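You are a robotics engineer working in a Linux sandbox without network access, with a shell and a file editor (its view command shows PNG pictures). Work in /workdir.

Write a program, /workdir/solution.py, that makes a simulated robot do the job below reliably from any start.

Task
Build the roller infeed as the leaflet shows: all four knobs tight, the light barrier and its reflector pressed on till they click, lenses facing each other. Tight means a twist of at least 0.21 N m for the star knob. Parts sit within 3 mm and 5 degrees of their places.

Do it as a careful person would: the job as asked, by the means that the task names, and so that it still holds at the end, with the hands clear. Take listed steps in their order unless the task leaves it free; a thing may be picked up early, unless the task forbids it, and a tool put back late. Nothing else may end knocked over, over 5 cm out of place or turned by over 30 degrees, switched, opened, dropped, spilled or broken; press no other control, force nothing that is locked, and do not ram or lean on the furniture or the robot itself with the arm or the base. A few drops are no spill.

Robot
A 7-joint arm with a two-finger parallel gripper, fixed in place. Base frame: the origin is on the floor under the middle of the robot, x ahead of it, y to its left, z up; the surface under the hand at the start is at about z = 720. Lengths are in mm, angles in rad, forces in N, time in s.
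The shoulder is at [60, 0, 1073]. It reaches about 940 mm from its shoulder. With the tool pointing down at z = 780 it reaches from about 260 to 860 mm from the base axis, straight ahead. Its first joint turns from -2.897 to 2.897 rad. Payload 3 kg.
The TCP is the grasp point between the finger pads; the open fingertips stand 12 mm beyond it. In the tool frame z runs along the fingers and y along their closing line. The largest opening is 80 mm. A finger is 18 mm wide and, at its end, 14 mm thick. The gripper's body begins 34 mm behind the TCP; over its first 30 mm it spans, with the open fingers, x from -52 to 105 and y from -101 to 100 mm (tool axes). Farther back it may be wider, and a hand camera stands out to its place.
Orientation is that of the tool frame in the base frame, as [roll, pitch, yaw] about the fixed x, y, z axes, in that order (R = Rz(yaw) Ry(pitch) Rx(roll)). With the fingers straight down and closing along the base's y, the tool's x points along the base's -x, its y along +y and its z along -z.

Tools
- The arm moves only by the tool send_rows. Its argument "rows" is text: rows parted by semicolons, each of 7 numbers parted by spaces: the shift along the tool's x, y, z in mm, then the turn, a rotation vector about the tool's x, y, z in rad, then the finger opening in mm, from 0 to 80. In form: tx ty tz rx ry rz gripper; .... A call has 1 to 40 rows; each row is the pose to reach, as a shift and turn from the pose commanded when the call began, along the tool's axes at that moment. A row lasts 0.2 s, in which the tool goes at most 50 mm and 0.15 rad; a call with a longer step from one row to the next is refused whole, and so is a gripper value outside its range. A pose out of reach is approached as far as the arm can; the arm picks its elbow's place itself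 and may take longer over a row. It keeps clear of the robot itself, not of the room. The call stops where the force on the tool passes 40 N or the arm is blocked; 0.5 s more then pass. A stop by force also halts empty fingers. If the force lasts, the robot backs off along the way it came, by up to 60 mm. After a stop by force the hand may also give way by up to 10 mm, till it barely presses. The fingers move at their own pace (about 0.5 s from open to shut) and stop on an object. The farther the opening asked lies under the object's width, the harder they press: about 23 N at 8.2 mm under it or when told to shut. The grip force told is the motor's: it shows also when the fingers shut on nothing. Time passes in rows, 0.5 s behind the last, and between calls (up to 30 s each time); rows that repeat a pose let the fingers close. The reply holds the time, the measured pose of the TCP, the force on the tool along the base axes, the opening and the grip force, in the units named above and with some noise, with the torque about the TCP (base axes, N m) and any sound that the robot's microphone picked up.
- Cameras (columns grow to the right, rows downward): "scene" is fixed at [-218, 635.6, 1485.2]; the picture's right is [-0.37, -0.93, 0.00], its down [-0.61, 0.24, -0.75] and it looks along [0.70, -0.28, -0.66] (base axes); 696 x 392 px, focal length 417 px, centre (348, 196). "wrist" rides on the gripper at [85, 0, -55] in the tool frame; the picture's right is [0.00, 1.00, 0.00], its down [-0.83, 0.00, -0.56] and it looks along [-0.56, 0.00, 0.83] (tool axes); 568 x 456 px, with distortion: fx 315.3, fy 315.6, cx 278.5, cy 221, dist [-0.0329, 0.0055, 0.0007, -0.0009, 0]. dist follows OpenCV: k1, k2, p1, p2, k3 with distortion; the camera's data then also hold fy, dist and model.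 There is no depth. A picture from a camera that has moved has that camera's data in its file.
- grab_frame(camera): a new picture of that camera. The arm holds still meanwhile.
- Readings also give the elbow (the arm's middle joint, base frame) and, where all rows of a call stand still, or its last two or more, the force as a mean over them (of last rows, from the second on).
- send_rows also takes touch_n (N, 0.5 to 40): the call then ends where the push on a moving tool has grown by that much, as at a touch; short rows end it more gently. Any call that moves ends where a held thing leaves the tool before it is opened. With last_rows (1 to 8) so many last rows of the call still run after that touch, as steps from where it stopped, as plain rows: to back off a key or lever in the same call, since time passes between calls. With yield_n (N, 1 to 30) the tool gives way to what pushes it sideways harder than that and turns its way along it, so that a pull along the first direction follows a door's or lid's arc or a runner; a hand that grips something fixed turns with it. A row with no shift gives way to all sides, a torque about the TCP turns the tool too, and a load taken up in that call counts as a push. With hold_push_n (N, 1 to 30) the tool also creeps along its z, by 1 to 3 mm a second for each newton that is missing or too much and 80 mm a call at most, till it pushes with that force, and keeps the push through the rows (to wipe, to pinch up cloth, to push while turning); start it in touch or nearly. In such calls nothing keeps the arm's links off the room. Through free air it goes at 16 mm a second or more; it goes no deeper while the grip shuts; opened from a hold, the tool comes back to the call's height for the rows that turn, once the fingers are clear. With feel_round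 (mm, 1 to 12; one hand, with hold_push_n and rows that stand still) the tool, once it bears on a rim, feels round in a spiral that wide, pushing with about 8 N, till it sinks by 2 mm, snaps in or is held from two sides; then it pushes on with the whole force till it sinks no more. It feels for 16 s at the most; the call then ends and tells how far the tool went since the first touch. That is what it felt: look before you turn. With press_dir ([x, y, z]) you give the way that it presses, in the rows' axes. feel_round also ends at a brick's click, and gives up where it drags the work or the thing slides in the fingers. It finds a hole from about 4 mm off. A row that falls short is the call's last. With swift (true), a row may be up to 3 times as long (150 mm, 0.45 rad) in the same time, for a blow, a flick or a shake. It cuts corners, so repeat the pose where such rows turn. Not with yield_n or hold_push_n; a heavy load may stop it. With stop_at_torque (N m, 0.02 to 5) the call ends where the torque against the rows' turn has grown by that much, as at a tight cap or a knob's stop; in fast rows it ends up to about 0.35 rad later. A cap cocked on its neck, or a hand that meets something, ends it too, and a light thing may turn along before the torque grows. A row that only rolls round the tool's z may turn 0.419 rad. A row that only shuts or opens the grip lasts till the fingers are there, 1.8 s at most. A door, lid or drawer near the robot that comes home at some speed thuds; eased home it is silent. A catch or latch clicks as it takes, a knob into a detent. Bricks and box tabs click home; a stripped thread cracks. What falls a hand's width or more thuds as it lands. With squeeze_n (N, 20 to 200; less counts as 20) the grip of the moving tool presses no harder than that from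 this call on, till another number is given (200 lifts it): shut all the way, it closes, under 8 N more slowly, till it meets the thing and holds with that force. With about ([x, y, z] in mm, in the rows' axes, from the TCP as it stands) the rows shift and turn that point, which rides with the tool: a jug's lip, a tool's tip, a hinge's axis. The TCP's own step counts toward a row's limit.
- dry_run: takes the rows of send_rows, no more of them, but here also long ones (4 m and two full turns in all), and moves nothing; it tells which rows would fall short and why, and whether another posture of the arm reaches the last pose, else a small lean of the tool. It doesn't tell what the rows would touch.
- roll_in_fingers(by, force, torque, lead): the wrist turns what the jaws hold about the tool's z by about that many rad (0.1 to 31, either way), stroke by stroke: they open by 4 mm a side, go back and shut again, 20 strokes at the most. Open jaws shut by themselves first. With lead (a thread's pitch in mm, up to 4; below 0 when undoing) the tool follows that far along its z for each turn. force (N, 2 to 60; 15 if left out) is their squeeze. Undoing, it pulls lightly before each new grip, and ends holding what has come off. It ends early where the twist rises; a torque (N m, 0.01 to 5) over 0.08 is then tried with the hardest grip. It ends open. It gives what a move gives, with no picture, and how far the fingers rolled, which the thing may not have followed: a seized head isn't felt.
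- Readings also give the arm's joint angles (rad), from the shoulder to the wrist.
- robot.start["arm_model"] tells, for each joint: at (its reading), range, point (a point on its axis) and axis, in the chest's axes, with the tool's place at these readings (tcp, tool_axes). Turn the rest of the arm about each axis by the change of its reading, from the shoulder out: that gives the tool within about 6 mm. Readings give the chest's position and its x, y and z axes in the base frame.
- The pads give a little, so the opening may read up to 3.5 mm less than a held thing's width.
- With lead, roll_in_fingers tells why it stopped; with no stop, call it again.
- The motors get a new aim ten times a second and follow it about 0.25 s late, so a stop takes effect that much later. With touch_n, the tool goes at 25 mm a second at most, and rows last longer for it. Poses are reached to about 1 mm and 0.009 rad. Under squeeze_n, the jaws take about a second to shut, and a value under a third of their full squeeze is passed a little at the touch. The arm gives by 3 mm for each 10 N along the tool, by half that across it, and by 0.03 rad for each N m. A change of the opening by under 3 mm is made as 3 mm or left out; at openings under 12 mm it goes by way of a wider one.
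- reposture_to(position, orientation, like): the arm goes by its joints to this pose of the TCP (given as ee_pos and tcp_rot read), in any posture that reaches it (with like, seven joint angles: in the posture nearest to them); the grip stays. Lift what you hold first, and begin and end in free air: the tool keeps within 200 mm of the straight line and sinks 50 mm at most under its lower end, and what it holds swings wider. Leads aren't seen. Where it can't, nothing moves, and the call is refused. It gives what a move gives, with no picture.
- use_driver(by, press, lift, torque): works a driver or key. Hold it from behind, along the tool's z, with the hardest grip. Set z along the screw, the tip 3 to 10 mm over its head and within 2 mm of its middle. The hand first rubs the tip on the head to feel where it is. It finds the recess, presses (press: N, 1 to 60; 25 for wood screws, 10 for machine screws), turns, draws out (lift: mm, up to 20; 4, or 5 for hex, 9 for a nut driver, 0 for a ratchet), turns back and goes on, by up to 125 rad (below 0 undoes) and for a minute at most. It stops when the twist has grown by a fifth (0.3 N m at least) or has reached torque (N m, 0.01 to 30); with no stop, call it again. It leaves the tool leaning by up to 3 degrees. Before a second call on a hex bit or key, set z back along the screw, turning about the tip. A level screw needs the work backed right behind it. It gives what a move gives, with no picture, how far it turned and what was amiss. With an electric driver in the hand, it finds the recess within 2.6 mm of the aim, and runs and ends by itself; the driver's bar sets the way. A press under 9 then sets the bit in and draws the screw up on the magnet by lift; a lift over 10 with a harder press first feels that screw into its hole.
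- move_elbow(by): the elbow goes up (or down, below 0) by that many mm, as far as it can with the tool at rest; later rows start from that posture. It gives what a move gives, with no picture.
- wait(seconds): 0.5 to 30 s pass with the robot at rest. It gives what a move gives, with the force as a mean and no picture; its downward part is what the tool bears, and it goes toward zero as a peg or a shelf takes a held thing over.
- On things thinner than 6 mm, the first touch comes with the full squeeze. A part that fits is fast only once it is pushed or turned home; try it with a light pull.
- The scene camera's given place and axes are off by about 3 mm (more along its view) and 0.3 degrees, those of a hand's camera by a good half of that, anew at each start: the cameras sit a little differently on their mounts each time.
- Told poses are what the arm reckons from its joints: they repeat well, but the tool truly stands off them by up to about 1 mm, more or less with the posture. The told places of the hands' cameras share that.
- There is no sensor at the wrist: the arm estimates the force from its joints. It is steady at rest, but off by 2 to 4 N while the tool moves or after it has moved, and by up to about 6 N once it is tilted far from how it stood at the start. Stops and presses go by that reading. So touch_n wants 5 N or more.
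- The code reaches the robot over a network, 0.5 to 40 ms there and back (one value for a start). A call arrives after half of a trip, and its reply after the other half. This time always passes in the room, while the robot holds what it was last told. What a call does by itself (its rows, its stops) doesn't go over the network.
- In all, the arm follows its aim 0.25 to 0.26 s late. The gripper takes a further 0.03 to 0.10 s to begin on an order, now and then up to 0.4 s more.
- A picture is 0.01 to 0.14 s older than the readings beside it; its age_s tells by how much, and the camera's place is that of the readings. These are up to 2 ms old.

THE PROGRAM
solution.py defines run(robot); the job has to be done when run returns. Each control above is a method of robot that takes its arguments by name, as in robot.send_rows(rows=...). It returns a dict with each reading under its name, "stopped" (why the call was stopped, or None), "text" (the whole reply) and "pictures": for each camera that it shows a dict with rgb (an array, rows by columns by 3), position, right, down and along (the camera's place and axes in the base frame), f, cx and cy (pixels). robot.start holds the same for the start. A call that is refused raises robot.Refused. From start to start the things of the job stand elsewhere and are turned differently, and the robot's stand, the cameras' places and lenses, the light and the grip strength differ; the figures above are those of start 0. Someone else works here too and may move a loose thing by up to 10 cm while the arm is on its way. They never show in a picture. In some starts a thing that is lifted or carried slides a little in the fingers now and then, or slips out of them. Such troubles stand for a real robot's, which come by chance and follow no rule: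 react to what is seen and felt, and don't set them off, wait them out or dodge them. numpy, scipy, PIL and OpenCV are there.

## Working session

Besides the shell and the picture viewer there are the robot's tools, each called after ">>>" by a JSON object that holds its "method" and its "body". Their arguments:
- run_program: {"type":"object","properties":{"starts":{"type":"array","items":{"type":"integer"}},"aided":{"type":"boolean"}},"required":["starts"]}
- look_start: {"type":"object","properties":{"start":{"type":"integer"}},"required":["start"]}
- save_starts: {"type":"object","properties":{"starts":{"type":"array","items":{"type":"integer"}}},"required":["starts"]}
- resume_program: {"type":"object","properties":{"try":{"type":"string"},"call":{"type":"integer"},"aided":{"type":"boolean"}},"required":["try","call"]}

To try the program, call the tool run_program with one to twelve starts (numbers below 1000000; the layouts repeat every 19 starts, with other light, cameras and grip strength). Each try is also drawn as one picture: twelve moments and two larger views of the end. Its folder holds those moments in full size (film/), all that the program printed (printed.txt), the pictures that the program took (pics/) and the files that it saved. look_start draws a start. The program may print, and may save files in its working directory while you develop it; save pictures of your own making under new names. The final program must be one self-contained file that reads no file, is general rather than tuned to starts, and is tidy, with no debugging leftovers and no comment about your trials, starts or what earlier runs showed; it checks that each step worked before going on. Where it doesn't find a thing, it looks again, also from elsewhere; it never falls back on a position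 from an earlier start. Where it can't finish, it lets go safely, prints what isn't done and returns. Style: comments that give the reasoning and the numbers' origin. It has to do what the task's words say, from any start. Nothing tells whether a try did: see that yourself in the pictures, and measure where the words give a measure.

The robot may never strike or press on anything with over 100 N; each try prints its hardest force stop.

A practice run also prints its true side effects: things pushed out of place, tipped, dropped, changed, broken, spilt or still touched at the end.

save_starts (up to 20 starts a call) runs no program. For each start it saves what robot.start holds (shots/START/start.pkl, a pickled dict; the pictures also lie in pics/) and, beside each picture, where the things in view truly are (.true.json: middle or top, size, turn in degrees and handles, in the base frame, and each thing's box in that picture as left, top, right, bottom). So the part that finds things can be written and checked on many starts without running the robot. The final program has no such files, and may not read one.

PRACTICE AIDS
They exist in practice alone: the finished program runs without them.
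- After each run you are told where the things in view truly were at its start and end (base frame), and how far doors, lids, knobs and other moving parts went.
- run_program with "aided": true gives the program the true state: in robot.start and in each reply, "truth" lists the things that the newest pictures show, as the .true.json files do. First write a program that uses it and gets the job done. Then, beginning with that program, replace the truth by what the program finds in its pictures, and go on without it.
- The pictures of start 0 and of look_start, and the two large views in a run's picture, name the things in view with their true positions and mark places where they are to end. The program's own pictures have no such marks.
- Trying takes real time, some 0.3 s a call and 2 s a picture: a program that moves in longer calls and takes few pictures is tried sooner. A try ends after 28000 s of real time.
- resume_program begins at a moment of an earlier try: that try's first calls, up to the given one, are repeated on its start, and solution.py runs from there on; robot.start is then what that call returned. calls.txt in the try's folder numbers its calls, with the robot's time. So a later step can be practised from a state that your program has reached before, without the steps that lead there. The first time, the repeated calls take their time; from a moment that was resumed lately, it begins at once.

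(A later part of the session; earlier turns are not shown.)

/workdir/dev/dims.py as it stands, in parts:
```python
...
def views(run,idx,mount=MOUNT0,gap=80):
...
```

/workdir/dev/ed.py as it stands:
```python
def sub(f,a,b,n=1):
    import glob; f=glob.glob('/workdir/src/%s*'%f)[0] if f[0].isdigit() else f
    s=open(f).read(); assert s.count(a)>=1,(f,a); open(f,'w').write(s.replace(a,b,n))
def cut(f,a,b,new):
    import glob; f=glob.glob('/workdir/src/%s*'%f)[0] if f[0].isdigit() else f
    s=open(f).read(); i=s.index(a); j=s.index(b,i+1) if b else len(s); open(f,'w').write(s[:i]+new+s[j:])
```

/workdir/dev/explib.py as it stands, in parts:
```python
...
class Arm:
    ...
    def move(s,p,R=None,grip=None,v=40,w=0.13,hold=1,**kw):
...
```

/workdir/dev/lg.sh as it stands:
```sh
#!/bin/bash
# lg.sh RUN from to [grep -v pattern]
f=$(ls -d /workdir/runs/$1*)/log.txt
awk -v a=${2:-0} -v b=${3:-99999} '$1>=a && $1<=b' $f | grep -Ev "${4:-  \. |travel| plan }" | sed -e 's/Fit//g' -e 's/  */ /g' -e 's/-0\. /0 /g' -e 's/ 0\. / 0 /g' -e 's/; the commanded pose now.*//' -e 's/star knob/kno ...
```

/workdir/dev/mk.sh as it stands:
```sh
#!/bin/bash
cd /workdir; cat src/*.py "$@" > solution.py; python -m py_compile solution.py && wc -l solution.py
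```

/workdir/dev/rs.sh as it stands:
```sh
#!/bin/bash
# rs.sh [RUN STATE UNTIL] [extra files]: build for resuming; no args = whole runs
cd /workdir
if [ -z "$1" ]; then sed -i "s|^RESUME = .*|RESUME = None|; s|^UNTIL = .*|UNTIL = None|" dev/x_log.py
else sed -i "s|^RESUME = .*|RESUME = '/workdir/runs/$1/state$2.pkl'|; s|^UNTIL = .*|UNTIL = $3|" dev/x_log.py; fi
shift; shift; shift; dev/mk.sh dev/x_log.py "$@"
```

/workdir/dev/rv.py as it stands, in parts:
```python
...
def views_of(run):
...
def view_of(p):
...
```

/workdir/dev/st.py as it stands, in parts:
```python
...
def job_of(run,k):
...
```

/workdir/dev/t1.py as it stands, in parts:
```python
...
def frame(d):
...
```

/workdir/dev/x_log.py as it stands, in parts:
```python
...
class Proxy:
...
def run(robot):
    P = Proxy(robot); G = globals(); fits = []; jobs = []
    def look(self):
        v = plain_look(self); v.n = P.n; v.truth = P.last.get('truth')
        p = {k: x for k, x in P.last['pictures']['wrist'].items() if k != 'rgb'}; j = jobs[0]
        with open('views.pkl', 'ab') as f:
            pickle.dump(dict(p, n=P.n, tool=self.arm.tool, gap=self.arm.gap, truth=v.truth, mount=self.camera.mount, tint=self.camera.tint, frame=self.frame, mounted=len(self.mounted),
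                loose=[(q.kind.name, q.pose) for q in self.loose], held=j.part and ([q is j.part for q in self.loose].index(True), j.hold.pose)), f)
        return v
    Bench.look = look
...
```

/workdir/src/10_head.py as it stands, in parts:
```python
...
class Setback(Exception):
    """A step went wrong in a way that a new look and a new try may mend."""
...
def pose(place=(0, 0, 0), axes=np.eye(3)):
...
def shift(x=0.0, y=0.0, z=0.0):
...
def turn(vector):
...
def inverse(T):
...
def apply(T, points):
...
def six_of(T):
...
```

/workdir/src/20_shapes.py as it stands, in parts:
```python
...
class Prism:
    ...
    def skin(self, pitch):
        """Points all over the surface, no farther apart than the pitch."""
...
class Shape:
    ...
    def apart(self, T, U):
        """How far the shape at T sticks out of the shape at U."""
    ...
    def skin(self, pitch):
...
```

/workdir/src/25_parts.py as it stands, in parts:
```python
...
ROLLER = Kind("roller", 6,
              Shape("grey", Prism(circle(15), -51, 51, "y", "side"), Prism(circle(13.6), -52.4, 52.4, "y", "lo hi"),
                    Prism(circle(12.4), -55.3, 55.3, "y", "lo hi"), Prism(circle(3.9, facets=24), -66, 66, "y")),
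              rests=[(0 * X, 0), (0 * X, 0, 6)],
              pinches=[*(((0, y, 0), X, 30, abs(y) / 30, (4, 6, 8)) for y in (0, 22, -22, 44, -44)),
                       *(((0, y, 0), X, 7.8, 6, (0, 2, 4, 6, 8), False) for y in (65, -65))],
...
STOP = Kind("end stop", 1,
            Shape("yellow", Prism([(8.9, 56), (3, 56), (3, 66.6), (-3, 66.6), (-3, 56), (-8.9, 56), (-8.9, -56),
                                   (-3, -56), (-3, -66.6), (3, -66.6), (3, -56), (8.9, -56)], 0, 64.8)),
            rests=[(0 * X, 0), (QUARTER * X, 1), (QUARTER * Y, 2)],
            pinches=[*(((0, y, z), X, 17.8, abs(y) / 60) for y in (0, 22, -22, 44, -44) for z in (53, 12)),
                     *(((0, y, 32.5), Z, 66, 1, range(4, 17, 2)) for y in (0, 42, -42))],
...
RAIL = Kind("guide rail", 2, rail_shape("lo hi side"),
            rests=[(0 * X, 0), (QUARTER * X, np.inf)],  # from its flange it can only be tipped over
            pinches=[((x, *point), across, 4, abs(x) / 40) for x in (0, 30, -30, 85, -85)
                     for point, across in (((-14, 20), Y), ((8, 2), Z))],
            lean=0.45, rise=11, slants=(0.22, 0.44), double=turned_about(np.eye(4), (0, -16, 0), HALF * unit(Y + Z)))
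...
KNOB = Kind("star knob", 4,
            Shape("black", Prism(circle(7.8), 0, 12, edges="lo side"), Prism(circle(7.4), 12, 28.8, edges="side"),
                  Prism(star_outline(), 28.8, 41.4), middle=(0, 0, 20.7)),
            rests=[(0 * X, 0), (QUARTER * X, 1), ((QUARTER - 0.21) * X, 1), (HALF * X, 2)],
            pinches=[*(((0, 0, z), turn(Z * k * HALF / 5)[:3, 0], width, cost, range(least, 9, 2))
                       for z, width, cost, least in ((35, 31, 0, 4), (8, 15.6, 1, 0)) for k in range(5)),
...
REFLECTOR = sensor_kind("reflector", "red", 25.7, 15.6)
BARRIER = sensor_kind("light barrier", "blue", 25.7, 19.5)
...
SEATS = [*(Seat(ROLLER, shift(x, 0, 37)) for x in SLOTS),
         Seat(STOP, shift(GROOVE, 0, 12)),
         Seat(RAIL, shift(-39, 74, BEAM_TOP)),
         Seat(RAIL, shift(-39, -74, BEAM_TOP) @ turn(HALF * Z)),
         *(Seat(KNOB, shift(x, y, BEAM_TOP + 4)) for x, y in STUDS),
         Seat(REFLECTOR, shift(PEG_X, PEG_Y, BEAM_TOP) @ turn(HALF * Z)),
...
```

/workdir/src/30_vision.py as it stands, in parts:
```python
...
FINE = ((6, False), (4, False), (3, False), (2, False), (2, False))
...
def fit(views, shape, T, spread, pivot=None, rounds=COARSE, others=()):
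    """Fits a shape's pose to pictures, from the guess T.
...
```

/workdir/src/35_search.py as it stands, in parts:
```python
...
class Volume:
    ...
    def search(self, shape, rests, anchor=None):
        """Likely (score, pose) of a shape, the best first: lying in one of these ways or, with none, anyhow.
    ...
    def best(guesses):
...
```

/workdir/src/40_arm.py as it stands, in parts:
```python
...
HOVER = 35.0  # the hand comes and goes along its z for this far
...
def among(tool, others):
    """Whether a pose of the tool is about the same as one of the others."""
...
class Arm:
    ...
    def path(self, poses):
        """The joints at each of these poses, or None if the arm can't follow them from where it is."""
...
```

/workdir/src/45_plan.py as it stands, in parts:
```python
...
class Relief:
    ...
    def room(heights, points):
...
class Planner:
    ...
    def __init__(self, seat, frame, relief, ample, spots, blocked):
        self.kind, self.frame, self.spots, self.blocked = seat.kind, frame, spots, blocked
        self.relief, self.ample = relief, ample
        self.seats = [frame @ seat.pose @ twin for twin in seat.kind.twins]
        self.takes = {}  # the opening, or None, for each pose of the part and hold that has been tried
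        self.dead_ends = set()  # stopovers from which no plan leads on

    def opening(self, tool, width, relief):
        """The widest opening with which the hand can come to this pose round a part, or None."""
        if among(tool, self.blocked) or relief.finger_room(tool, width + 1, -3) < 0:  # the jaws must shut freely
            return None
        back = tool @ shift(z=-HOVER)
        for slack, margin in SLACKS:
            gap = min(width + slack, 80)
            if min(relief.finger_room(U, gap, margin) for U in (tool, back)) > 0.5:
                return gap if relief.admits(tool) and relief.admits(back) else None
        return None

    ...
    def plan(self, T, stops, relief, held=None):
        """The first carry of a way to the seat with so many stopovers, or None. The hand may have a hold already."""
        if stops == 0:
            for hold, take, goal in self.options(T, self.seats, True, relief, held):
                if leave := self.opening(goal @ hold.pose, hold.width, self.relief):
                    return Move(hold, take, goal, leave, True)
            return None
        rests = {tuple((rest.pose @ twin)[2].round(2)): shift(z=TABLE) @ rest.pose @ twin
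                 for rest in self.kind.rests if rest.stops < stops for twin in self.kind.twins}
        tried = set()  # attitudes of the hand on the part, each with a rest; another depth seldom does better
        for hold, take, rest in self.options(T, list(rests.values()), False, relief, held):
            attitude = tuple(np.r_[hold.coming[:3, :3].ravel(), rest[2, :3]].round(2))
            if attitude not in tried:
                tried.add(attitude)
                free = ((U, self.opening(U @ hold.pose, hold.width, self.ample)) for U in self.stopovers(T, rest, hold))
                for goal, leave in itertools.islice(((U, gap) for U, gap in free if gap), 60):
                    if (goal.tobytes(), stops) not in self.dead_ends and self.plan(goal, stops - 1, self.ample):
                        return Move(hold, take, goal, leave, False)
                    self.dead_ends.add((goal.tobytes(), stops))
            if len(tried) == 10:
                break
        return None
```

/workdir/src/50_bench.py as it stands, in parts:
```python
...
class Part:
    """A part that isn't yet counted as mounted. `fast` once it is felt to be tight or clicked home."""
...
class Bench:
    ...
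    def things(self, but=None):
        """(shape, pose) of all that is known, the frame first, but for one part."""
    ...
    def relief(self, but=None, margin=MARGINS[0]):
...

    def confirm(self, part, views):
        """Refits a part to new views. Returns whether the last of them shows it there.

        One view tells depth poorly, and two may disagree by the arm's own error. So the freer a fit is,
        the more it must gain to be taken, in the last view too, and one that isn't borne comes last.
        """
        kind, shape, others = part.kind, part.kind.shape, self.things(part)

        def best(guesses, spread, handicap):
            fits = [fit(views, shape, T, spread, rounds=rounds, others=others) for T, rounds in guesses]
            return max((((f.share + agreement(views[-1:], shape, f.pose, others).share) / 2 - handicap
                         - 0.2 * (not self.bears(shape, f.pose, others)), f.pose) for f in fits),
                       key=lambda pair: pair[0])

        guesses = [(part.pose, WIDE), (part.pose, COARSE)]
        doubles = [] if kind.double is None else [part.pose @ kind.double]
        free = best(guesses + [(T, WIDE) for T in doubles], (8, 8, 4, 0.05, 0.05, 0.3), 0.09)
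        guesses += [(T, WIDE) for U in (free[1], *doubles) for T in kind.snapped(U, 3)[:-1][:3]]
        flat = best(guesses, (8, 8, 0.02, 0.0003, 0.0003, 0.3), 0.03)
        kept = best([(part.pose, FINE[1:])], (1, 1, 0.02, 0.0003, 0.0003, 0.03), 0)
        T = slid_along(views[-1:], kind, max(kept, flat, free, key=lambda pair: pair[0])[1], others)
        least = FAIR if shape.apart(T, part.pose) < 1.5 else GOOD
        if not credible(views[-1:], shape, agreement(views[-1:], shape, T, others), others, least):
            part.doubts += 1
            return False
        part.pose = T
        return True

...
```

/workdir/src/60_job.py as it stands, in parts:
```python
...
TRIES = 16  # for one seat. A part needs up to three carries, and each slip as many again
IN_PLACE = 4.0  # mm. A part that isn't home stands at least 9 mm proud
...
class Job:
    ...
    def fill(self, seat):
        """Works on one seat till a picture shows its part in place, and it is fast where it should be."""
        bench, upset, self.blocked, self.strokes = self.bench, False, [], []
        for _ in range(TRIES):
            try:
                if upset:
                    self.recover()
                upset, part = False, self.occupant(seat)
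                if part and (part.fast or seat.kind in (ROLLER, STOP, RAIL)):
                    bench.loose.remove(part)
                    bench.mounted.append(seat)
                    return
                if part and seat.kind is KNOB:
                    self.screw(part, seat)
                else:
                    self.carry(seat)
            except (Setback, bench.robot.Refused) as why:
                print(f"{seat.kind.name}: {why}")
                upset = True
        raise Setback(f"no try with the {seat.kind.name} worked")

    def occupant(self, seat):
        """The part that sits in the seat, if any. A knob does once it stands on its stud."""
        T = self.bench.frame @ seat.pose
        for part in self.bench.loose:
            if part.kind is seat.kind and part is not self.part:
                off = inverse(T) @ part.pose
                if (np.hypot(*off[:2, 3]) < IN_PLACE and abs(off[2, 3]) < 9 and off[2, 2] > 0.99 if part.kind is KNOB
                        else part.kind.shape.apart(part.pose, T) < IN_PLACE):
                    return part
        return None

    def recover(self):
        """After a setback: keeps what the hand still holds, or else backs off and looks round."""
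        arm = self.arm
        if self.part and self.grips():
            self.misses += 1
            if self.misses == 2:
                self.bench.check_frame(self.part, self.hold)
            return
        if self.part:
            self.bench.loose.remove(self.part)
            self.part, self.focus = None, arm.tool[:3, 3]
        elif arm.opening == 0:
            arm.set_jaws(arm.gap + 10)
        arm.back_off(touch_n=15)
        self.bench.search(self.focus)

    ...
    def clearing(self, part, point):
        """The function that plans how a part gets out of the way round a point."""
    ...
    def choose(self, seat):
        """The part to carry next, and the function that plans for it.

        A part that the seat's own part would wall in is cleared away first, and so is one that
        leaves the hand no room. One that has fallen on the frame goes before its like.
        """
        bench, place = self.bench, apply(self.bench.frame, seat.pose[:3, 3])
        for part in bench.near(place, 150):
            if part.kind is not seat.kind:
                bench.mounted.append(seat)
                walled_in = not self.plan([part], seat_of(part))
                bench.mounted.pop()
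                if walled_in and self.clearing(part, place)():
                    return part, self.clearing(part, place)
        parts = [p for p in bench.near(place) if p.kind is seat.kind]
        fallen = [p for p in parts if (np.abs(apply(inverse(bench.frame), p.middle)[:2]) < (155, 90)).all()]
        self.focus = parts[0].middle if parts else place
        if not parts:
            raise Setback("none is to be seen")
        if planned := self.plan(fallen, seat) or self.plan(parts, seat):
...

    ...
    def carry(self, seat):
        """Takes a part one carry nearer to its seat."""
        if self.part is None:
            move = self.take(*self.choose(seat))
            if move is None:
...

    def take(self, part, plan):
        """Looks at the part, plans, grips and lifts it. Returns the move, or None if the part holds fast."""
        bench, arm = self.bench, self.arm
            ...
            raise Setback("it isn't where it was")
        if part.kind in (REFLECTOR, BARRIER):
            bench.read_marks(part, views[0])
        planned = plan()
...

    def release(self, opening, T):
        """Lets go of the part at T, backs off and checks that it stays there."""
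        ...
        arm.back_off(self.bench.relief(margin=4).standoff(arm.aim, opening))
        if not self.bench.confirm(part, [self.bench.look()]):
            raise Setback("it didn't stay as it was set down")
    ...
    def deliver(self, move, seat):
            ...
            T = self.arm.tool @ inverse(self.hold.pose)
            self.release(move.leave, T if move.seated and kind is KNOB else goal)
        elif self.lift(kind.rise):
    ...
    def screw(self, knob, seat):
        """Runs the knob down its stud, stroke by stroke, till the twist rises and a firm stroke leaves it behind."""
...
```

```bash
cd /workdir/dev; cat > /tmp/e.py <<'EOF'
from ed import *
sub('45','''        self.dead_ends = set()  # stopovers from which no plan leads on
''','''        self.dead_ends = set()  # stopovers from which no plan leads on
        self.patience = 4000  # poses to test. A plan takes a few hundred, but a vain search grows 600-fold a stopover
''')
sub('45','''        if among(tool, self.blocked) or relief.finger_room''','''        self.patience -= 1
        if among(tool, self.blocked) or relief.finger_room''')
sub('45','''The hand may have a hold already."""
        if stops == 0:''','''The hand may have a hold already."""
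        if self.patience < 0:
            return None
        if stops == 0:''')
sub('45','''            if len(tried) == 10:''','''            if len(tried) == 10 or self.patience < 0:''')
sub('50','''    def confirm(self, part, views):
        """Refits a part to new views. Returns whether the last of them shows it there.
''','''    def confirm(self, part, views, seated=False):
        """Refits a part to new views. Returns whether the last of them shows it there.
''')
sub('50','''        the more it must gain to be taken, in the last view too, and one that isn't borne comes last.
''','''        the more it must gain to be taken, in the last view too, and one that isn't borne comes last.
        A part that has just been felt to go into its seat can't be its double.
''')
sub('50','''doubles = [] if kind.double is None else''','''doubles = [] if kind.double is None or seated else''')
sub('60','''    def release(self, opening, T):''','''    def release(self, opening, T, seated=False):''')
sub('60','''        if not self.bench.confirm(part, [self.bench.look()]):''','''        if not self.bench.confirm(part, [self.bench.look()], seated):''')
sub('60','''T if move.seated and kind is KNOB else goal)''','''T if move.seated and kind is KNOB else goal, move.seated)''')
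cut('60','''        bench, upset, self.blocked, self.strokes''','''    def occupant''','''        bench, upset, self.blocked, self.strokes, self.misses = self.bench, False, [], [], 0
        for _ in range(TRIES):
            try:
                if upset:
                    self.recover()
                elif self.misses and not self.part:  # it had to be set down: something unseen may be in the seat
                    self.misses = 0
                    bench.search(apply(bench.frame, seat.pose[:3, 3]))
                upset, part = False, self.occupant(seat)
                if self.filled(seat):
                    bench.loose.remove(part)
                    bench.mounted.append(seat)
                    return
                if part and seat.kind is KNOB:
                    self.screw(part, seat)
                else:
                    self.carry(seat)
            except (Setback, bench.robot.Refused) as why:
                print(f"{seat.kind.name}: {why}")
                upset = True
        raise Setback(f"no try with the {seat.kind.name} worked")

''')
sub('60','''    def recover(self):''','''    def filled(self, seat):
        part = self.occupant(seat)
        return part and (part.fast or seat.kind in (ROLLER, STOP, RAIL))

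    def obstructs(self, part, seat):
        """Whether some of a part is in a seat, or just over it."""
        corners = seat.kind.shape.corners
        points = apply(inverse(self.bench.frame @ seat.pose) @ part.pose, part.kind.shape.skin(6))
        return ((points > corners.min(0) + 2) & (points < corners.max(0) - 2 + HOVER * Z)).all(1).any()

    def recover(self):''')
sub('60','''        A part that the seat's own part would wall in is cleared away first, and so is one that
        leaves the hand no room. One that has fallen on the frame goes before its like.
''','''        A part that is in the way, or that the seat's own part would wall in, is cleared away first, and
        so is one that leaves the hand no room. One that has fallen on the frame goes before its like.
''')
sub('60','''                if walled_in and self.clearing(part, place)():''','''                if self.obstructs(part, seat) or walled_in and self.clearing(part, place)():''')
sub('60','''        fallen = [p for p in parts''','''        parts = [p for p in parts if self.obstructs(p, seat)] or parts
        fallen = [p for p in parts''')
sub('60','''            move = self.take(*self.choose(seat))''','''            move = self.take(seat, *self.choose(seat))''')
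sub('60','''    def take(self, part, plan):
        """Looks at the part, plans, grips and lifts it. Returns the move, or None if the part holds fast."""''','''    def take(self, seat, part, plan):
        """Looks at the part, plans, grips and lifts it. Returns the move, or None if the part is home after all."""''')
sub('60','''        if part.kind in (REFLECTOR, BARRIER):
            bench.read_marks''','''        if self.filled(seat):
            return None
        if part.kind in (REFLECTOR, BARRIER):
            bench.read_marks''')
sub('/workdir/dev/x_log.py','''    P = Proxy(robot);''','''    import signal
    def late(*a): raise TimeoutError('alarm')
    with contextlib.suppress(Exception): signal.signal(signal.SIGALRM, late); signal.alarm(2300)
    P = Proxy(robot);''')
EOF
PYTHONPATH=.:$PYTHONPATH python /tmp/e.py; cd ..; sed -n 18,100p src/60_job.py; awk 'length>120{print FILENAME": "FNR": "length}' src/*.py
```

```text
class Job:
    def __init__(self, robot):
        self.bench = Bench(robot)
        self.arm = self.bench.arm
        self.part = self.hold = None  # what the hand holds, and how
        self.misses = 0  # the setbacks with this hold
        self.focus = None  # where the work is going on
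        self.blocked = []  # poses that the tool failed to get to
        self.strokes = []  # poses from which it has tried to drag a part

    def build(self):
        self.bench.explore()
        for seat in SEATS:
            self.fill(seat)

    def fill(self, seat):
        """Works on one seat till a picture shows its part in place, and it is fast where it should be."""
        bench, upset, self.blocked, self.strokes, self.misses = self.bench, False, [], [], 0
        for _ in range(TRIES):
            try:
                if upset:
                    self.recover()
                elif self.misses and not self.part:  # it had to be set down: something unseen may be in the seat
                    self.misses = 0
                    bench.search(apply(bench.frame, seat.pose[:3, 3]))
                upset, part = False, self.occupant(seat)
                if self.filled(seat):
                    bench.loose.remove(part)
                    bench.mounted.append(seat)
                    return
                if part and seat.kind is KNOB:
                    self.screw(part, seat)
                else:
                    self.carry(seat)
            except (Setback, bench.robot.Refused) as why:
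                print(f"{seat.kind.name}: {why}")
                upset = True
        raise Setback(f"no try with the {seat.kind.name} worked")

    def occupant(self, seat):
        """The part that sits in the seat, if any. A knob does once it stands on its stud."""
        T = self.bench.frame @ seat.pose
        for part in self.bench.loose:
            if part.kind is seat.kind and part is not self.part:
                off = inverse(T) @ part.pose
                if (np.hypot(*off[:2, 3]) < IN_PLACE and abs(off[2, 3]) < 9 and off[2, 2] > 0.99 if part.kind is KNOB
                        else part.kind.shape.apart(part.pose, T) < IN_PLACE):
                    return part
        return None

    def filled(self, seat):
        part = self.occupant(seat)
        return part and (part.fast or seat.kind in (ROLLER, STOP, RAIL))

    def obstructs(self, part, seat):
        """Whether some of a part is in a seat, or just over it."""
        corners = seat.kind.shape.corners
        points = apply(inverse(self.bench.frame @ seat.pose) @ part.pose, part.kind.shape.skin(6))
        return ((points > corners.min(0) + 2) & (points < corners.max(0) - 2 + HOVER * Z)).all(1).any()

    def recover(self):
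        """After a setback: keeps what the hand still holds, or else backs off and looks round."""
        arm = self.arm
        if self.part and self.grips():
            self.misses += 1
            if self.misses == 2:
                self.bench.check_frame(self.part, self.hold)
            return
        if self.part:
            self.bench.loose.remove(self.part)
            self.part, self.focus = None, arm.tool[:3, 3]
        elif arm.opening == 0:
            arm.set_jaws(arm.gap + 10)
        arm.back_off(touch_n=15)
        self.bench.search(self.focus)

    def grips(self):
        """Whether the opening suits the held width; the pads give by up to 3.5 mm."""
        return max(1.2, self.hold.width - 4.5) < self.arm.gap < self.hold.width + 2.2

    # Choosing.
```

```bash
cd /workdir/dev; cat > /tmp/e.py <<'EOF'
from ed import *
sub('60','''                elif self.misses and not self.part:  # it had to be set down: something unseen may be in the seat
                    self.misses = 0
                    bench.search(apply(bench.frame, seat.pose[:3, 3]))
''','')
sub('60','''                    self.screw(part, seat)
                else:''','''                    self.screw(part, seat)
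                elif self.misses and not self.part:  # it had to be set down: something unseen may be in the seat
                    self.misses = 0
                    bench.search(apply(bench.frame, seat.pose[:3, 3]))
                else:''')
EOF
PYTHONPATH=.:$PYTHONPATH python /tmp/e.py; cat > t82.py <<'EOF'
from st import *
# every release of a seated rail: does the new confirm keep it in its seat?
bad=n=0
for d in sorted(glob.glob('/workdir/runs/04[679]_*')+glob.glob('/workdir/runs/050_*')):
    run=os.path.basename(d)
    if not os.path.exists(d+'/state07.pkl'): continue
    A=views_of(run); j=job_of(run,7); b=j.bench
    for k,p in A.items():
        if p['mounted'] in (7,8) and not p['held'] and p['gap']<30:
            b.frame=p['frame']; b.mounted=SEATS[:p['mounted']]; b.loose=[]
            for nm,T in p['loose']:
                q=Part(NAMES[nm],T); q.pose=T; b.loose.append(q)
            part=j.occupant(SEATS[p['mounted']])
            if part:
                T0=part.pose; v=view_of(p); ok=b.confirm(part,[v],True); a=RAIL.shape.apart(part.pose,b.frame@SEATS[p['mounted']].pose); n+=1
                if not ok or a>2.5: print(run,k,ok,'%.1f'%a,six_of(inverse(T0)@part.pose))
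                del p['rgb']
print(n)
EOF
python t82.py; cat > x_nodouble.py <<'EOF'

_c = Bench.confirm
Bench.confirm = lambda s, p, v, seated=False: _c(s, p, v)
EOF
cd ..; dev/rs.sh 050_start151 07 9 dev/x_nodouble.py; grep -m1 "FILL seat7" runs/050_start151/log.txt; sed -n '170,173p' runs/050_start151/calls.txt | cut -c1-100; ls runs/050_start151/ | tr '\n' ' '; grep -m1 "FILL seat7" runs/050_start153/log.txt
```

```text
046_start129 207 True 2.8 [ 0.67  0.42  1.7  -0.01 -0.01 -0.  ]
050_start153 194 True 4.8 [-0.47 -0.72  2.27 -0.02  0.02  0.  ]
57
2406 solution.py
 171  326  298 === FILL seat7 guide rail
log.txt pics printed.txt solution.py state00.pkl state01.pkl state02.pkl state03.pkl state04.pkl state05.pkl state06.pkl state07.pkl views.pkl  175  340  293 === FILL seat7 guide railsed: can't read runs/050_start151/calls.txt: No such file or directory
```

```bash
cd /workdir/dev; cat > /tmp/e.py <<'EOF'
from ed import *
sub('50','''        kept = best([(part.pose, FINE[1:])], (1, 1, 0.02, 0.0003, 0.0003, 0.03), 0)
''','''        height, tilt = (0.5, 0.003) if seated else (0.02, 0.0003)  # the frame is known less well than the bench top
        kept = best([(part.pose, FINE[1:])], (1, 1, height, tilt, tilt, 0.03), 0)
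''')
EOF
PYTHONPATH=.:$PYTHONPATH python /tmp/e.py; python t82.py; cd ..; dev/rs.sh 050_start153 07 9 dev/x_nodouble.py; sed -n '174,177p' runs/050_start153/calls.txt | cut -c1-100
```

```text
57
2407 solution.py
174 292.8 s send_rows
175 292.8 s grab_frame
176 297.5 s send_rows
177 299.0 s reposture_to
```

>>> {"method": "resume_program", "body": {"try": "050_start153", "call": 175, "aided": true}}

```text
start 153: the program ran to its end; ended at 392 s after 52 calls; force stops 0; side effects: none; picture: runs/051_start153/film.png
truly, at the start (base frame, mm): roller frame middle [604.0, -27.0, 748.0], turned -91.0 degrees; roller middle [350.0, 248.0, 741.0], turned 2.0 degrees; roller middle [401.0, 227.0, 741.0], turned 3.0 degrees; roller middle [451.0, 229.0, 741.0], turned 3.0 degrees; roller middle [501.0, 231.0, 741.0], turned 3.0 degrees; roller middle [551.0, 234.0, 741.0], turned 3.0 degrees; roller middle [681.0, 223.0, 735.0], turned 8.0 degrees; guide rail middle [426.0, 20.0, 734.0], turned 96.0 degrees; guide rail middle [336.0, -57.0, 734.0], turned 93.0 degrees; end stop middle [706.0, -336.0, 753.0], turned 68.0 degrees; star knob middle [420.0, -198.0, 735.0], turned -80.0 degrees; star knob middle [344.0, -449.0, 735.0], turned 44.0 degrees; star knob middle [445.0, -432.0, 735.0], turned 116.0 degrees; star knob middle [665.0, -268.0, 735.0], turned -174.0 degrees; light barrier middle [524.0, -371.0, 730.0], turned 57.0 degrees; reflector middle [450.0, -344.0, 728.0], turned 136.0 degrees
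truly, at the end (base frame, mm): roller frame middle [604.0, -27.0, 748.0], turned -91.0 degrees; roller middle [602.0, -129.0, 757.0], turned -91.0 degrees; roller middle [603.0, -81.0, 757.0], turned -91.0 degrees; roller middle [605.0, -34.0, 757.0], turned -91.0 degrees; roller middle [606.0, 13.0, 757.0], turned -91.0 degrees; roller middle [607.0, 60.0, 757.0], turned -91.0 degrees; roller middle [609.0, 106.0, 757.0], turned 89.0 degrees; guide rail middle [680.0, 10.0, 780.0], turned -92.0 degrees; guide rail middle [532.0, 13.0, 780.0], turned 88.0 degrees; end stop middle [600.0, -168.0, 765.0], turned 89.0 degrees; star knob middle [420.0, -198.0, 735.0], turned -80.0 degrees; star knob middle [344.0, -449.0, 735.0], turned 44.0 degrees; star knob middle [445.0, -432.0, 735.0], turned 116.0 degrees; star knob middle [665.0, -268.0, 735.0], turned -174.0 degrees; light barrier middle [524.0, -371.0, 730.0], turned 57.0 degrees; reflector middle [450.0, -344.0, 728.0], turned 136.0 degrees
guide rail: it isn't where it was
Not mounted: star knob, star knob, star knob, star knob, reflector, light barrier.
calls 227 real 56 sim 392 {'send': 31, 'repo': 2, 'grab': 8}
```

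```bash
cd /workdir; W=200 dev/lg.sh 051_start153 175 300 | head -40
```

```text
176 === FILL seat7 guide rail
180 confirm [guide rail@[426.9 19.8 733.9] [v180]] -> True [(0.91/402) (0.89/403)]x138 moved [ 0.42 0.12 0 0 0. 0 ] truth off [ 0.9 -0.2 -0.1] yaw 96.0 tilt 0
182 confirm [guide rail@[426.8 20. 733.9] [v180 v182]] -> True [(0.88/750) (0.90/345)]x138 moved [0.21 0.11 0 0. 0 0. ] truth off [ 0.8 0 -0.1] yaw 96.0 tilt 0
185 lift [14] -> True 
187 see_hold [v187]  [(0.90/257) (0.06/16)]x57 slid [-0.29 0.52 -0.53 0.01 0 0. ] truth off [ 0.6 -0.6 0.7] yaw -92.0 tilt 0
187 frame_in [v187] -> [604.92 -27.2 720.35 0 0 -1.61] [(0.84/680) (0.84/680)]x1 d [-0.63 0.13 0.4 -1.9 -1.29 -8.74]
189 see_hold [v189]  [(0.93/256) (0.06/16)]x43 slid [-0.26 -0.01 -0.34 0 0 0 ] truth off [ 0.5 -1.1 0.6] yaw -92.0 tilt 1
189 frame_in [v189] -> [605.26 -27.65 720.02 0 0 -1.6 ] [(0.75/553) (0.75/553)]x1 d [-0.19 0.49 0.06 -0.75 -1.09 0.11]
191 lower [[680.3 9.4 765.95 0 0 -1.6 ] 0]  off [ 0.49 0.01 1.07 0 0 0 ]
194 confirm [guide rail@[680.7 9. 779.9] [v194] True] -> True [(0.97/344) (0.91/343)]x134 moved [ 0.41 0.4 0 0. 0 0 ] truth off [ 0.7 -1. -0.1] yaw -92.0 tilt 0
194 === FILL seat8 guide rail
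198 confirm [guide rail@[336.8 -56.8 733.9] [v198]] -> True [(0.92/434) (0.91/441)]x138 moved [ 0.55 0.21 0 0 0 0 ] truth off [ 0.8 0.2 -0.1] yaw 93.0 tilt 0
200 confirm [guide rail@[336.8 -56.8 733.9] [v198 v200]] -> False [(0.34/961) (0.01/368)]x138 moved [0. 0 0. 0 0. 0.] truth off [ 4.8 57.2 -0.1] yaw 93.0 tilt 0
210 confirm [guide rail@[ 332.8 -114.7 734. ] [v205 v207 v210]] -> True [(0.58/889) (0.95/314)]x138 moved [-57.67 6.52 0.01 0 0. 0 ] truth off [ 0.8 -0.7 0 ] yaw 93.0 tilt 0
210 confirm [knob@[ 420.5 -199.3 734.1] [v205 v207]] -> True [(0.91/100) (0.92/50)]x15 moved [ 0.04 0 0.23 0 0 0 ] truth off [ 0.5 -1.3 -0.9] yaw -80.0 tilt 90
210 review [[v205 v207 v210]]  7
210 find_missing [[v205 v207 v210] [[336.99 -57.35 720. 0 0. 0 ] [480 480 72]]] -> True missing []; last [('light barrier@[ 523.7 -372. 729.8]', array([-0., 1., 0.]), 'truth off [-0.3 -1. -0.2] yaw 57
210 search [[336.99 -57.35 733.95]]  
212 confirm [guide rail@[ 332.6 -114.8 733.9] [v212]] -> True [(0.91/434) (0.89/429)]x138 moved [-0.09 0.22 0 0 0 0 ] truth off [ 0.6 -0.8 -0.1] yaw 93.0 tilt 0
214 confirm [guide rail@[ 332.7 -114.6 733.9] [v212 v214]] -> True [(0.92/805) (0.96/370)]x138 moved [ 0.23 -0.11 0 0 0 0 ] truth off [ 0.7 -0.6 -0.1] yaw 93.0 tilt 0
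217 lift [14] -> True 
219 see_hold [v219]  [(0.91/305) (0.00/18)]x43 slid [-0.12 -0.33 -0.16 0 0 0 ] truth off [ 0.6 -0.4 -0.1] yaw 88.0 tilt 0
219 frame_in [v219] -> [604.99 -27.25 720.37 0 0 -1.6 ] [(0.80/630) (0.80/630)]x1 d [-0.64 0.24 0.41 0.14 -0.42 -0.68]
221 see_hold [v221]  [(0.96/302) (0.00/18)]x43 slid [ 0.1 -0.09 0.05 0 0. 0 ] truth off [ 0.4 0 0.3] yaw 88.0 tilt 0
221 frame_in [v221] -> [605.72 -27.64 720.54 0 0 -1.6 ] [(0.78/577) (0.78/577)]x1 d [-0.27 0.98 0.59 -0.82 -1.79 2.96]
223 lower [[532.74 13.26 766.52 0 0 1.55] 0]  off [-0.34 0.12 -0.5 0 0. 0 ]
226 confirm [guide rail@[532.7 12.7 780.5] [v226] True] -> True [(0.87/364) (0.87/363)]x134 moved [-0.58 0.02 -0.01 0 0 0 ] truth off [ 0.7 -0.3 0.5] yaw 88.0 tilt 0
```

```bash
cd /workdir; cat > dev/x_force.py <<'EOF'

_rel = Job.release
_n = [0]
def _release(self, opening, T, seated=False):
    part = self.part
    _rel(self, opening, T, seated)
    if seated and part.kind is RAIL:
        _n[0] += 1
        if _n[0] == 1:
            self.bench.loose.remove(part)   # forget it altogether
        elif _n[0] == 2:
            part.pose = shift(z=9.5) @ part.pose @ shift(-18) @ RAIL.double
Job.release = _release
EOF
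dev/rs.sh 050_start153 07 9 dev/x_force.py
```

```text
2417 solution.py
```

>>> {"method": "resume_program", "body": {"try": "050_start153", "call": 175, "aided": true}}

```text
start 153: the program ran to its end; ended at 587 s after 128 calls; force stops 0; side effects: none; picture: runs/052_start153/film.png
truly, at the start (base frame, mm): roller frame middle [604.0, -27.0, 748.0], turned -91.0 degrees; roller middle [350.0, 248.0, 741.0], turned 2.0 degrees; roller middle [401.0, 227.0, 741.0], turned 3.0 degrees; roller middle [451.0, 229.0, 741.0], turned 3.0 degrees; roller middle [501.0, 231.0, 741.0], turned 3.0 degrees; roller middle [551.0, 234.0, 741.0], turned 3.0 degrees; roller middle [681.0, 223.0, 735.0], turned 8.0 degrees; guide rail middle [426.0, 20.0, 734.0], turned 96.0 degrees; guide rail middle [336.0, -57.0, 734.0], turned 93.0 degrees; end stop middle [706.0, -336.0, 753.0], turned 68.0 degrees; star knob middle [420.0, -198.0, 735.0], turned -80.0 degrees; star knob middle [344.0, -449.0, 735.0], turned 44.0 degrees; star knob middle [445.0, -432.0, 735.0], turned 116.0 degrees; star knob middle [665.0, -268.0, 735.0], turned -174.0 degrees; light barrier middle [524.0, -371.0, 730.0], turned 57.0 degrees; reflector middle [450.0, -344.0, 728.0], turned 136.0 degrees
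truly, at the end (base frame, mm): roller frame middle [604.0, -27.0, 748.0], turned -91.0 degrees; roller middle [602.0, -129.0, 757.0], turned -91.0 degrees; roller middle [604.0, -81.0, 757.0], turned -92.0 degrees; roller middle [605.0, -34.0, 757.0], turned -91.0 degrees; roller middle [606.0, 12.0, 757.0], turned -92.0 degrees; roller middle [607.0, 59.0, 757.0], turned -91.0 degrees; roller middle [609.0, 106.0, 757.0], turned 89.0 degrees; guide rail middle [680.0, 10.0, 780.0], turned -91.0 degrees; guide rail middle [532.0, 15.0, 780.0], turned 89.0 degrees; end stop middle [600.0, -168.0, 765.0], turned 89.0 degrees; star knob middle [420.0, -198.0, 735.0], turned -80.0 degrees; star knob middle [344.0, -449.0, 735.0], turned 44.0 degrees; star knob middle [445.0, -432.0, 735.0], turned 116.0 degrees; star knob middle [665.0, -268.0, 735.0], turned -174.0 degrees; light barrier middle [524.0, -371.0, 730.0], turned 57.0 degrees; reflector middle [450.0, -344.0, 728.0], turned 136.0 degrees
truly, parts that move: white sample box lid flap turns from 90 (shut) to 0 (open) degrees: 0 at the start, 0 to 0 on the way, 0 at the end
guide rail: it isn't where it was
guide rail: the hand has no room to take it
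guide rail: the hand has no room to take it
guide rail: the hand has no room to take it
Not mounted: star knob, star knob, star knob, star knob, reflector, light barrier.
calls 303 real 182 sim 586 {'send': 83, 'repo': 3, 'grab': 24}
```

```bash
cd /workdir; W=170 dev/lg.sh 052_start153 190 400 "  \. |travel| plan |see_hold|frame_in" | head -50
```

```text
191 lower [[680.51 9.41 766.26 0 0 -1.6 ] 0]  off [ 0.06 -0.11 0.8 0 0 0 ]
194 confirm [guide rail@[680.5 9.3 780.2] [v194] True] -> True [(0.94/487) (0.88/342)]x132 moved [ 0.11 -0.01 0.02 0 0 0 ] truth off [ 0.5 -0.7 0.2] yaw -91.0 tilt 0
197 confirm [guide rail@[337.1 -57.3 733.9] [v197]] -> True [(0.93/433) (0.93/433)]x138 moved [ 0.01 -0.08 0 0 0. 0 ] truth off [ 1.1 -0.3 -0.1] yaw 93.0 tilt 0
199 confirm [guide rail@[337.1 -57.3 733.9] [v197 v199]] -> False [(0.35/888) (0.11/246)]x138 moved [0. 0 0. 0 0. 0.] truth off [ 5.1 56.7 -0.1] yaw 93.0 tilt 0
208 confirm [guide rail@[ 332.9 -114.8 734. ] [v203 v205 v208]] -> True [(0.57/893) (0.95/300)]x138 moved [-57.19 6.75 0.01 0 0. 0 ] truth off [ 0.9 -0.8 0 ] yaw 93.0 til
208 confirm [knob@[ 420.8 -199.2 734.1] [v203 v205]] -> True [(0.91/102) (0.94/49)]x15 moved [-0.26 0 0.23 0 0 0 ] truth off [ 0.8 -1.2 -0.9] yaw -80.0 tilt 90
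208 review [[v203 v205 v208]]  7
208 find_missing [[v203 v205 v208] [[336.99 -57.35 720. 0 0. 0 ] [480 480 72]]] -> False missing ['guide rail']; last [('light barrier@[ 523.7 -372. 729.8]', array([-0., 
208 find_missing [[v203 v205 v208] [[604.76 -27.67 720. 0 0 -1.6 ] [390 220 120]]] -> False missing ['guide rail']; last [('light barrier@[ 523.7 -372. 729.8]', array([-0
208 find_missing [[v203 v205 v208] [[336.99 -57.35 720. 0 0. 0 ] [420 420 120]]] -> False missing ['guide rail']; last [('light barrier@[ 523.7 -372. 729.8]', array([-0.,
232 confirm [guide rail@[ 332.9 -115. 734. ] [v224 v226 v229]] -> True [(0.96/524) (0.97/198)]x138 moved [-0.21 0.02 0 0 0 0 ] truth off [ 0.9 -1. 0 ] yaw 93.0 tilt 0
232 confirm [knob@[ 420.7 -199.4 734.1] [v226 v229 v232]] -> True [(0.93/111) (0.95/41)]x15 moved [ 0.01 0 -0.12 0 0. 0 ] truth off [ 0.7 -1.4 -0.9] yaw -80.0 tilt 90
232 confirm [knob@[ 345.2 -449.6 734.1] [v229 v232]] -> True [(0.91/82) (0.84/45)]x15 moved [-0.33 0 -1.4 0 0 0 ] truth off [ 1.2 -0.6 -0.9] yaw 44.0 tilt 90
232 confirm [knob@[ 445.2 -432.1 734.1] [v212 v210 v232]] -> True [(0.86/120) (0.90/48)]x15 moved [ 0.71 0 -0.33 0 0 0 ] truth off [ 0.2 -0.1 -0.9] yaw 116.0 tilt 90
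232 confirm [knob@[ 665.5 -268.8 734.1] [v210 v212 v214 v229]] -> True [(0.86/199) (0.97/38)]x15 moved [ 0.26 0 -0.07 0 0 0 ] truth off [ 0.5 -0.8 -0.9] yaw -174.0 tilt 9
232 confirm [reflector@[ 451.2 -344.4 727.8] [v212 v226 v229 v232]] -> True [(0.88/142) (0.97/31)]x13 moved [-0.06 0 0.45 0 0. 0 ] truth off [ 1.2 -0.4 -0.2] yaw 136.0 ti
232 confirm [light barrier@[ 524.1 -372.1 729.8] [v226 v210 v212 v229]] -> True [(0.76/172) (0.64/42)]x13 moved [-0.4 0 -0.44 0 0.01 0 ] truth off [ 0.1 -1.1 -0.2] yaw 57
232 review [[v210 v212 v214 v217]]  7
232 find_missing [[v210 v212 v214 v217] [[573.92 -66.38 720. 0 0 -1.6 ] [1150 720 72]]] -> False missing ['guide rail']; last [('light barrier@[ 524.1 -372.1 729.8]', arr
239 confirm [guide rail@[ 331.1 -114.6 734.4] [v239]] -> True [(0.85/111) (0.85/111)]x138 moved [ 0.51 2.58 0.49 0.06 0 -0.01] truth off [-0.9 -0.6 0.4] yaw 93.0 tilt 0
239 confirm [knob@[ 419.9 -199.2 734.1] [v239]] -> True [(0.85/33) (0.85/33)]x15 moved [ 0.33 0 0.34 0 0.02 0 ] truth off [-0.1 -1.2 -0.9] yaw -80.0 tilt 90
239 confirm [knob@[ 665.2 -268.9 734.1] [v239 v234]] -> True [(0.79/53) (0.83/18)]x15 moved [-0.43 0 -0.26 0 0.02 0 ] truth off [ 0.2 -0.9 -0.9] yaw -174.0 tilt 90
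239 confirm [light barrier@[ 523.5 -371.8 729.8] [v239 v234]] -> True [(0.91/44) (0.86/28)]x13 moved [-0.04 0 0.67 0 0. 0 ] truth off [-0.5 -0.8 -0.2] yaw 57.0 tilt 90
239 review [[v234 v237 v239]]  7
239 find_missing [[v234 v237 v239] [[605.01 -27.21 720. 0 0. 0 ] [480 480 72]]] -> False missing ['guide rail']; last [('light barrier@[ 523.5 -371.8 729.8]', array([ 0.,
239 find_missing [[v234 v237 v239] [[604.99 -27.38 720. 0 0 -1.6 ] [390 220 120]]] -> True [(0.73/924) (0.10/98)]x133 missing []; last [('guide rail@[680.4 9.3 780. ]', a
239 search [[336.99 -57.35 733.95]]  
239 === FILL seat8 guide rail
241 confirm [guide rail@[ 332.4 -114.6 733.9] [v241]] -> True [(0.92/429) (0.89/430)]x138 moved [-0.04 -2.15 -0.37 -0.06 0 0. ] truth off [ 0.4 -0.6 -0.1] yaw 93.0 tilt 0
243 confirm [guide rail@[ 332.4 -114.5 733.9] [v241 v243]] -> True [(0.90/796) (0.90/368)]x138 moved [ 0.06 -0.03 0 0 0 0 ] truth off [ 0.4 -0.5 -0.1] yaw 93.0 tilt 0
246 lift [14] -> True 
253 lower [[532.67 13.3 766.2 0 0 1.55] 0]  off [ 0.11 -0.32 8.62 0.01 0 0.01]
254 feel_in [10] -> False 
257 confirm [guide rail@[531.8 14.4 780.1] [v257] True] -> True [(0.71/480) (0.80/363)]x132 moved [ 1.07 0.94 0 0 0 -0.01] truth off [ 0.8 -0.6 0.1] yaw 88.0 tilt 0
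260 confirm [guide rail@[523.9 7. 791.7] [v260]] -> True [(0.60/566) (0.64/543)]x134 moved [-10.25 0 9.6 0 0 0 ] truth off [-7.1 -8. 11.7] yaw 88.0 tilt 0
266 stroke [guide rail@[523.9 7. 791.7] [536.04 6.52 807.7 ] [ 1. -0.04 0 ]] -> True 
275 confirm [knob@[ 420.3 -199.2 734.1] [v273 v271 v275]] -> True [(0.76/133) (0.73/51)]x15 moved [ 0.28 0 -0.06 0 -0.03 0 ] truth off [ 0.3 -1.2 -0.9] yaw -80.0 tilt 90
275 confirm [reflector@[ 450.8 -344.7 727.8] [v271]] -> True [(0.96/27) (0.93/27)]x13 moved [-0.04 0 -0.46 0 0. 0 ] truth off [ 0.8 -0.7 -0.2] yaw 136.0 tilt 90
275 confirm [light barrier@[ 523.1 -372.9 729.8] [v271]] -> True [(0.93/28) (0.89/27)]x13 moved [ 2.55 0 -0.19 0 -0.07 0 ] truth off [-0.9 -1.9 -0.2] yaw 57.0 tilt 90
275 confirm [guide rail@[523.9 11.3 782.2] [v271 v273 v275]] -> True [(0.62/867) (0.66/212)]x134 moved [-4.47 -4.02 1.3 0.4 0.01 0 ] truth off [-21.1 -2.7 -4.8] yaw 88.0 
275 review [[v271 v273 v275]]  7
275 find_missing [[v271 v273 v275] [[533.15 -3.65 720. 0 0. 0 ] [480 480 72]]] -> True missing []; last [('guide rail@[523.9 11.3 782.2]', array([ 0.01, 0.92, -0.39]), 't
275 search [[533.15 -3.65 791.72]]  
277 confirm [guide rail@[521.8 8.5 780.5] [v277]] -> True [(0.55/337) (0.82/426)]x134 moved [ 2.93 1.72 2.76 0.18 0 -0.02] truth off [-23.2 -5.5 -6.5] yaw 88.0 tilt 61
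284 confirm [reflector@[ 451.1 -344. 727.8] [v280]] -> True [(1.00/27) (1.00/27)]x13 moved [ 0.63 0 0.67 0 -0.02 0 ] truth off [ 1.1 0 -0.2] yaw 136.0 tilt 90
284 confirm [light barrier@[ 523.7 -372.2 729.8] [v280]] -> True [(0.85/26) (0.85/27)]x13 moved [-1.43 0 -0.07 0 0.02 0 ] truth off [-0.3 -1.2 -0.2] yaw 57.0 tilt 90
284 confirm [guide rail@[521.8 8.5 780.5] [v282 v284 v280]] -> False [(0.51/669) (0.81/293)]x134 moved [0. 0 0. 0 0. 0.] truth off [-23.2 -5.5 -6.5] yaw 88.0 tilt 61
284 review [[v280 v282 v284]]  6
284 find_missing [[v280 v282 v284] [[523.92 11.28 720. 0 0. 0 ] [480 480 72]]] -> False [(0.53/500) (0.54/527)]x6 missing ['guide rail']; last [('light barrier@[ 523.7 -3
284 find_missing [[v280 v282 v284] [[605.13 -27.27 720. 0 0 -1.6 ] [390 220 120]]] -> True [(0.73/1235) (0.11/143)]x133 missing []; last [('guide rail@[545.5 13.4 786.8]'
```

```bash
cd /workdir/dev; cat > t83.py <<'EOF'
from st import *
R=collections.defaultdict(list)
for d in sorted(glob.glob('/workdir/runs/04[79]_*')+glob.glob('/workdir/runs/050_*')):
    run=os.path.basename(d)
    if not os.path.exists(d+'/state07.pkl'): continue
    A=views_of(run); j=job_of(run,7); b=j.bench
    for k,p in A.items():
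        if p['mounted']<9 and not p['held'] and p['gap']<60 and p['frame'] is not None and p['loose']:
            b.frame=p['frame']; b.mounted=SEATS[:p['mounted']]; b.loose=[]
            for nm,T in p['loose']:
                q=Part(NAMES[nm],T); q.pose=T; b.loose.append(q)
            seat=SEATS[p['mounted']]; part=j.occupant(seat)
            if part:
                v=view_of(p); H=b.frame@seat.pose; o=b.things(part); sh=seat.kind.shape
                def f(T):
                    r=fit([v],sh,T,(1,1,0.5,0.003,0.003,0.03),rounds=FINE,others=o); return r.share*(sh.apart(r.pose,T)<IN_PLACE)
                R[seat.kind.name].append([f(H),f(H@shift(z=9)),f(H@shift(z=-9)),f(H@shift(6)),f(H@shift(-6)),f(H@shift(0,6)),f(H@shift(z=4.5)@turn(Y*0.04)),f(H@shift(z=4.5)@turn(X*0.08))])
                del p['rgb']
for k,r in R.items(): r=np.array(r); print(k,len(r)); print(np.percentile(r,[0,5,50,95,100],axis=0))
EOF
python t83.py
```

```text
roller 132
[[0.75 0.   0.   0.   0.   0.58 0.   0.42]
 [0.82 0.2  0.19 0.   0.05 0.59 0.   0.44]
 [0.87 0.33 0.4  0.08 0.1  0.66 0.85 0.53]
 [0.92 0.46 0.5  0.26 0.28 0.8  0.91 0.59]
 [1.   0.57 0.53 0.41 0.32 0.81 0.92 0.68]]
end stop 22
[[0.87 0.37 0.31 0.07 0.15 0.   0.   0.  ]
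 [0.89 0.41 0.39 0.11 0.16 0.   0.01 0.42]
 [0.93 0.51 0.44 0.16 0.25 0.   0.5  0.58]
 [0.96 0.59 0.52 0.23 0.29 0.64 0.69 0.69]
 [0.96 0.59 0.52 0.27 0.37 0.88 0.76 0.72]]
guide rail 42
[[0.69 0.   0.44 0.   0.   0.1  0.56 0.  ]
 [0.81 0.   0.49 0.69 0.03 0.2  0.61 0.  ]
 [0.92 0.55 0.73 0.89 0.86 0.31 0.74 0.46]
 [0.99 0.68 0.89 0.96 0.96 0.41 0.82 0.55]
 [1.   0.74 0.9  0.97 0.98 0.42 0.83 0.62]]
```

```bash
cd /workdir/dev; cat > /tmp/e.py <<'EOF'
from ed import *
sub('50','''        flat = best(guesses, (8, 8, 0.02''','''        homes = [self.frame @ seat.pose for seat in SEATS if seat.kind is kind and doubles]
        guesses += [(T, FINE) for T in homes if shape.apart(T, part.pose) < 30]
        flat = best(guesses, (8, 8, 0.02''')
sub('50','''        A part that has just been felt to go into its seat can't be its double.
''','''        A part with a double is tried in its seat as well, and one just felt to go home can't be the double.
''')
EOF
PYTHONPATH=.:$PYTHONPATH python /tmp/e.py; cd ..; sed -n '/def confirm/,/def assembly/p' src/50_bench.py; cat > dev/x_force.py <<'EOF'

_rel = Job.release
_n = [0]
def _release(self, opening, T, seated=False):
    part = self.part
    _rel(self, opening, T, seated)
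    if seated and part.kind is RAIL:
        _n[0] += 1
        if _n[0] <= 2:
            part.pose = shift(z=9.5) @ part.pose @ shift(-18 if _n[0] == 1 else 16) @ RAIL.double
Job.release = _release
EOF
dev/rs.sh 050_start153 07 9 dev/x_force.py
```

```text
    def confirm(self, part, views, seated=False):
        """Refits a part to new views. Returns whether the last of them shows it there.

        One view tells depth poorly, and two may disagree by the arm's own error. So the freer a fit is,
        the more it must gain to be taken, in the last view too, and one that isn't borne comes last.
        A part with a double is tried in its seat as well, and one just felt to go home can't be the double.
        """
        kind, shape, others = part.kind, part.kind.shape, self.things(part)

        def best(guesses, spread, handicap):
            fits = [fit(views, shape, T, spread, rounds=rounds, others=others) for T, rounds in guesses]
            return max((((f.share + agreement(views[-1:], shape, f.pose, others).share) / 2 - handicap
                         - 0.2 * (not self.bears(shape, f.pose, others)), f.pose) for f in fits),
                       key=lambda pair: pair[0])

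        guesses = [(part.pose, WIDE), (part.pose, COARSE)]
        doubles = [] if kind.double is None or seated else [part.pose @ kind.double]
        free = best(guesses + [(T, WIDE) for T in doubles], (8, 8, 4, 0.05, 0.05, 0.3), 0.09)
        guesses += [(T, WIDE) for U in (free[1], *doubles) for T in kind.snapped(U, 3)[:-1][:3]]
        homes = [self.frame @ seat.pose for seat in SEATS if seat.kind is kind and doubles]
        guesses += [(T, FINE) for T in homes if shape.apart(T, part.pose) < 30]
        flat = best(guesses, (8, 8, 0.02, 0.0003, 0.0003, 0.3), 0.03)
        height, tilt = (0.5, 0.003) if seated else (0.02, 0.0003)  # the frame is known less well than the bench top
        kept = best([(part.pose, FINE[1:])], (1, 1, height, tilt, tilt, 0.03), 0)
        T = slid_along(views[-1:], kind, max(kept, flat, free, key=lambda pair: pair[0])[1], others)
        least = FAIR if shape.apart(T, part.pose) < 1.5 else GOOD
        if not credible(views[-1:], shape, agreement(views[-1:], shape, T, others), others, least):
            part.doubts += 1
            return False
        part.pose = T
        return True

    def assembly(self):
2417 solution.py
```

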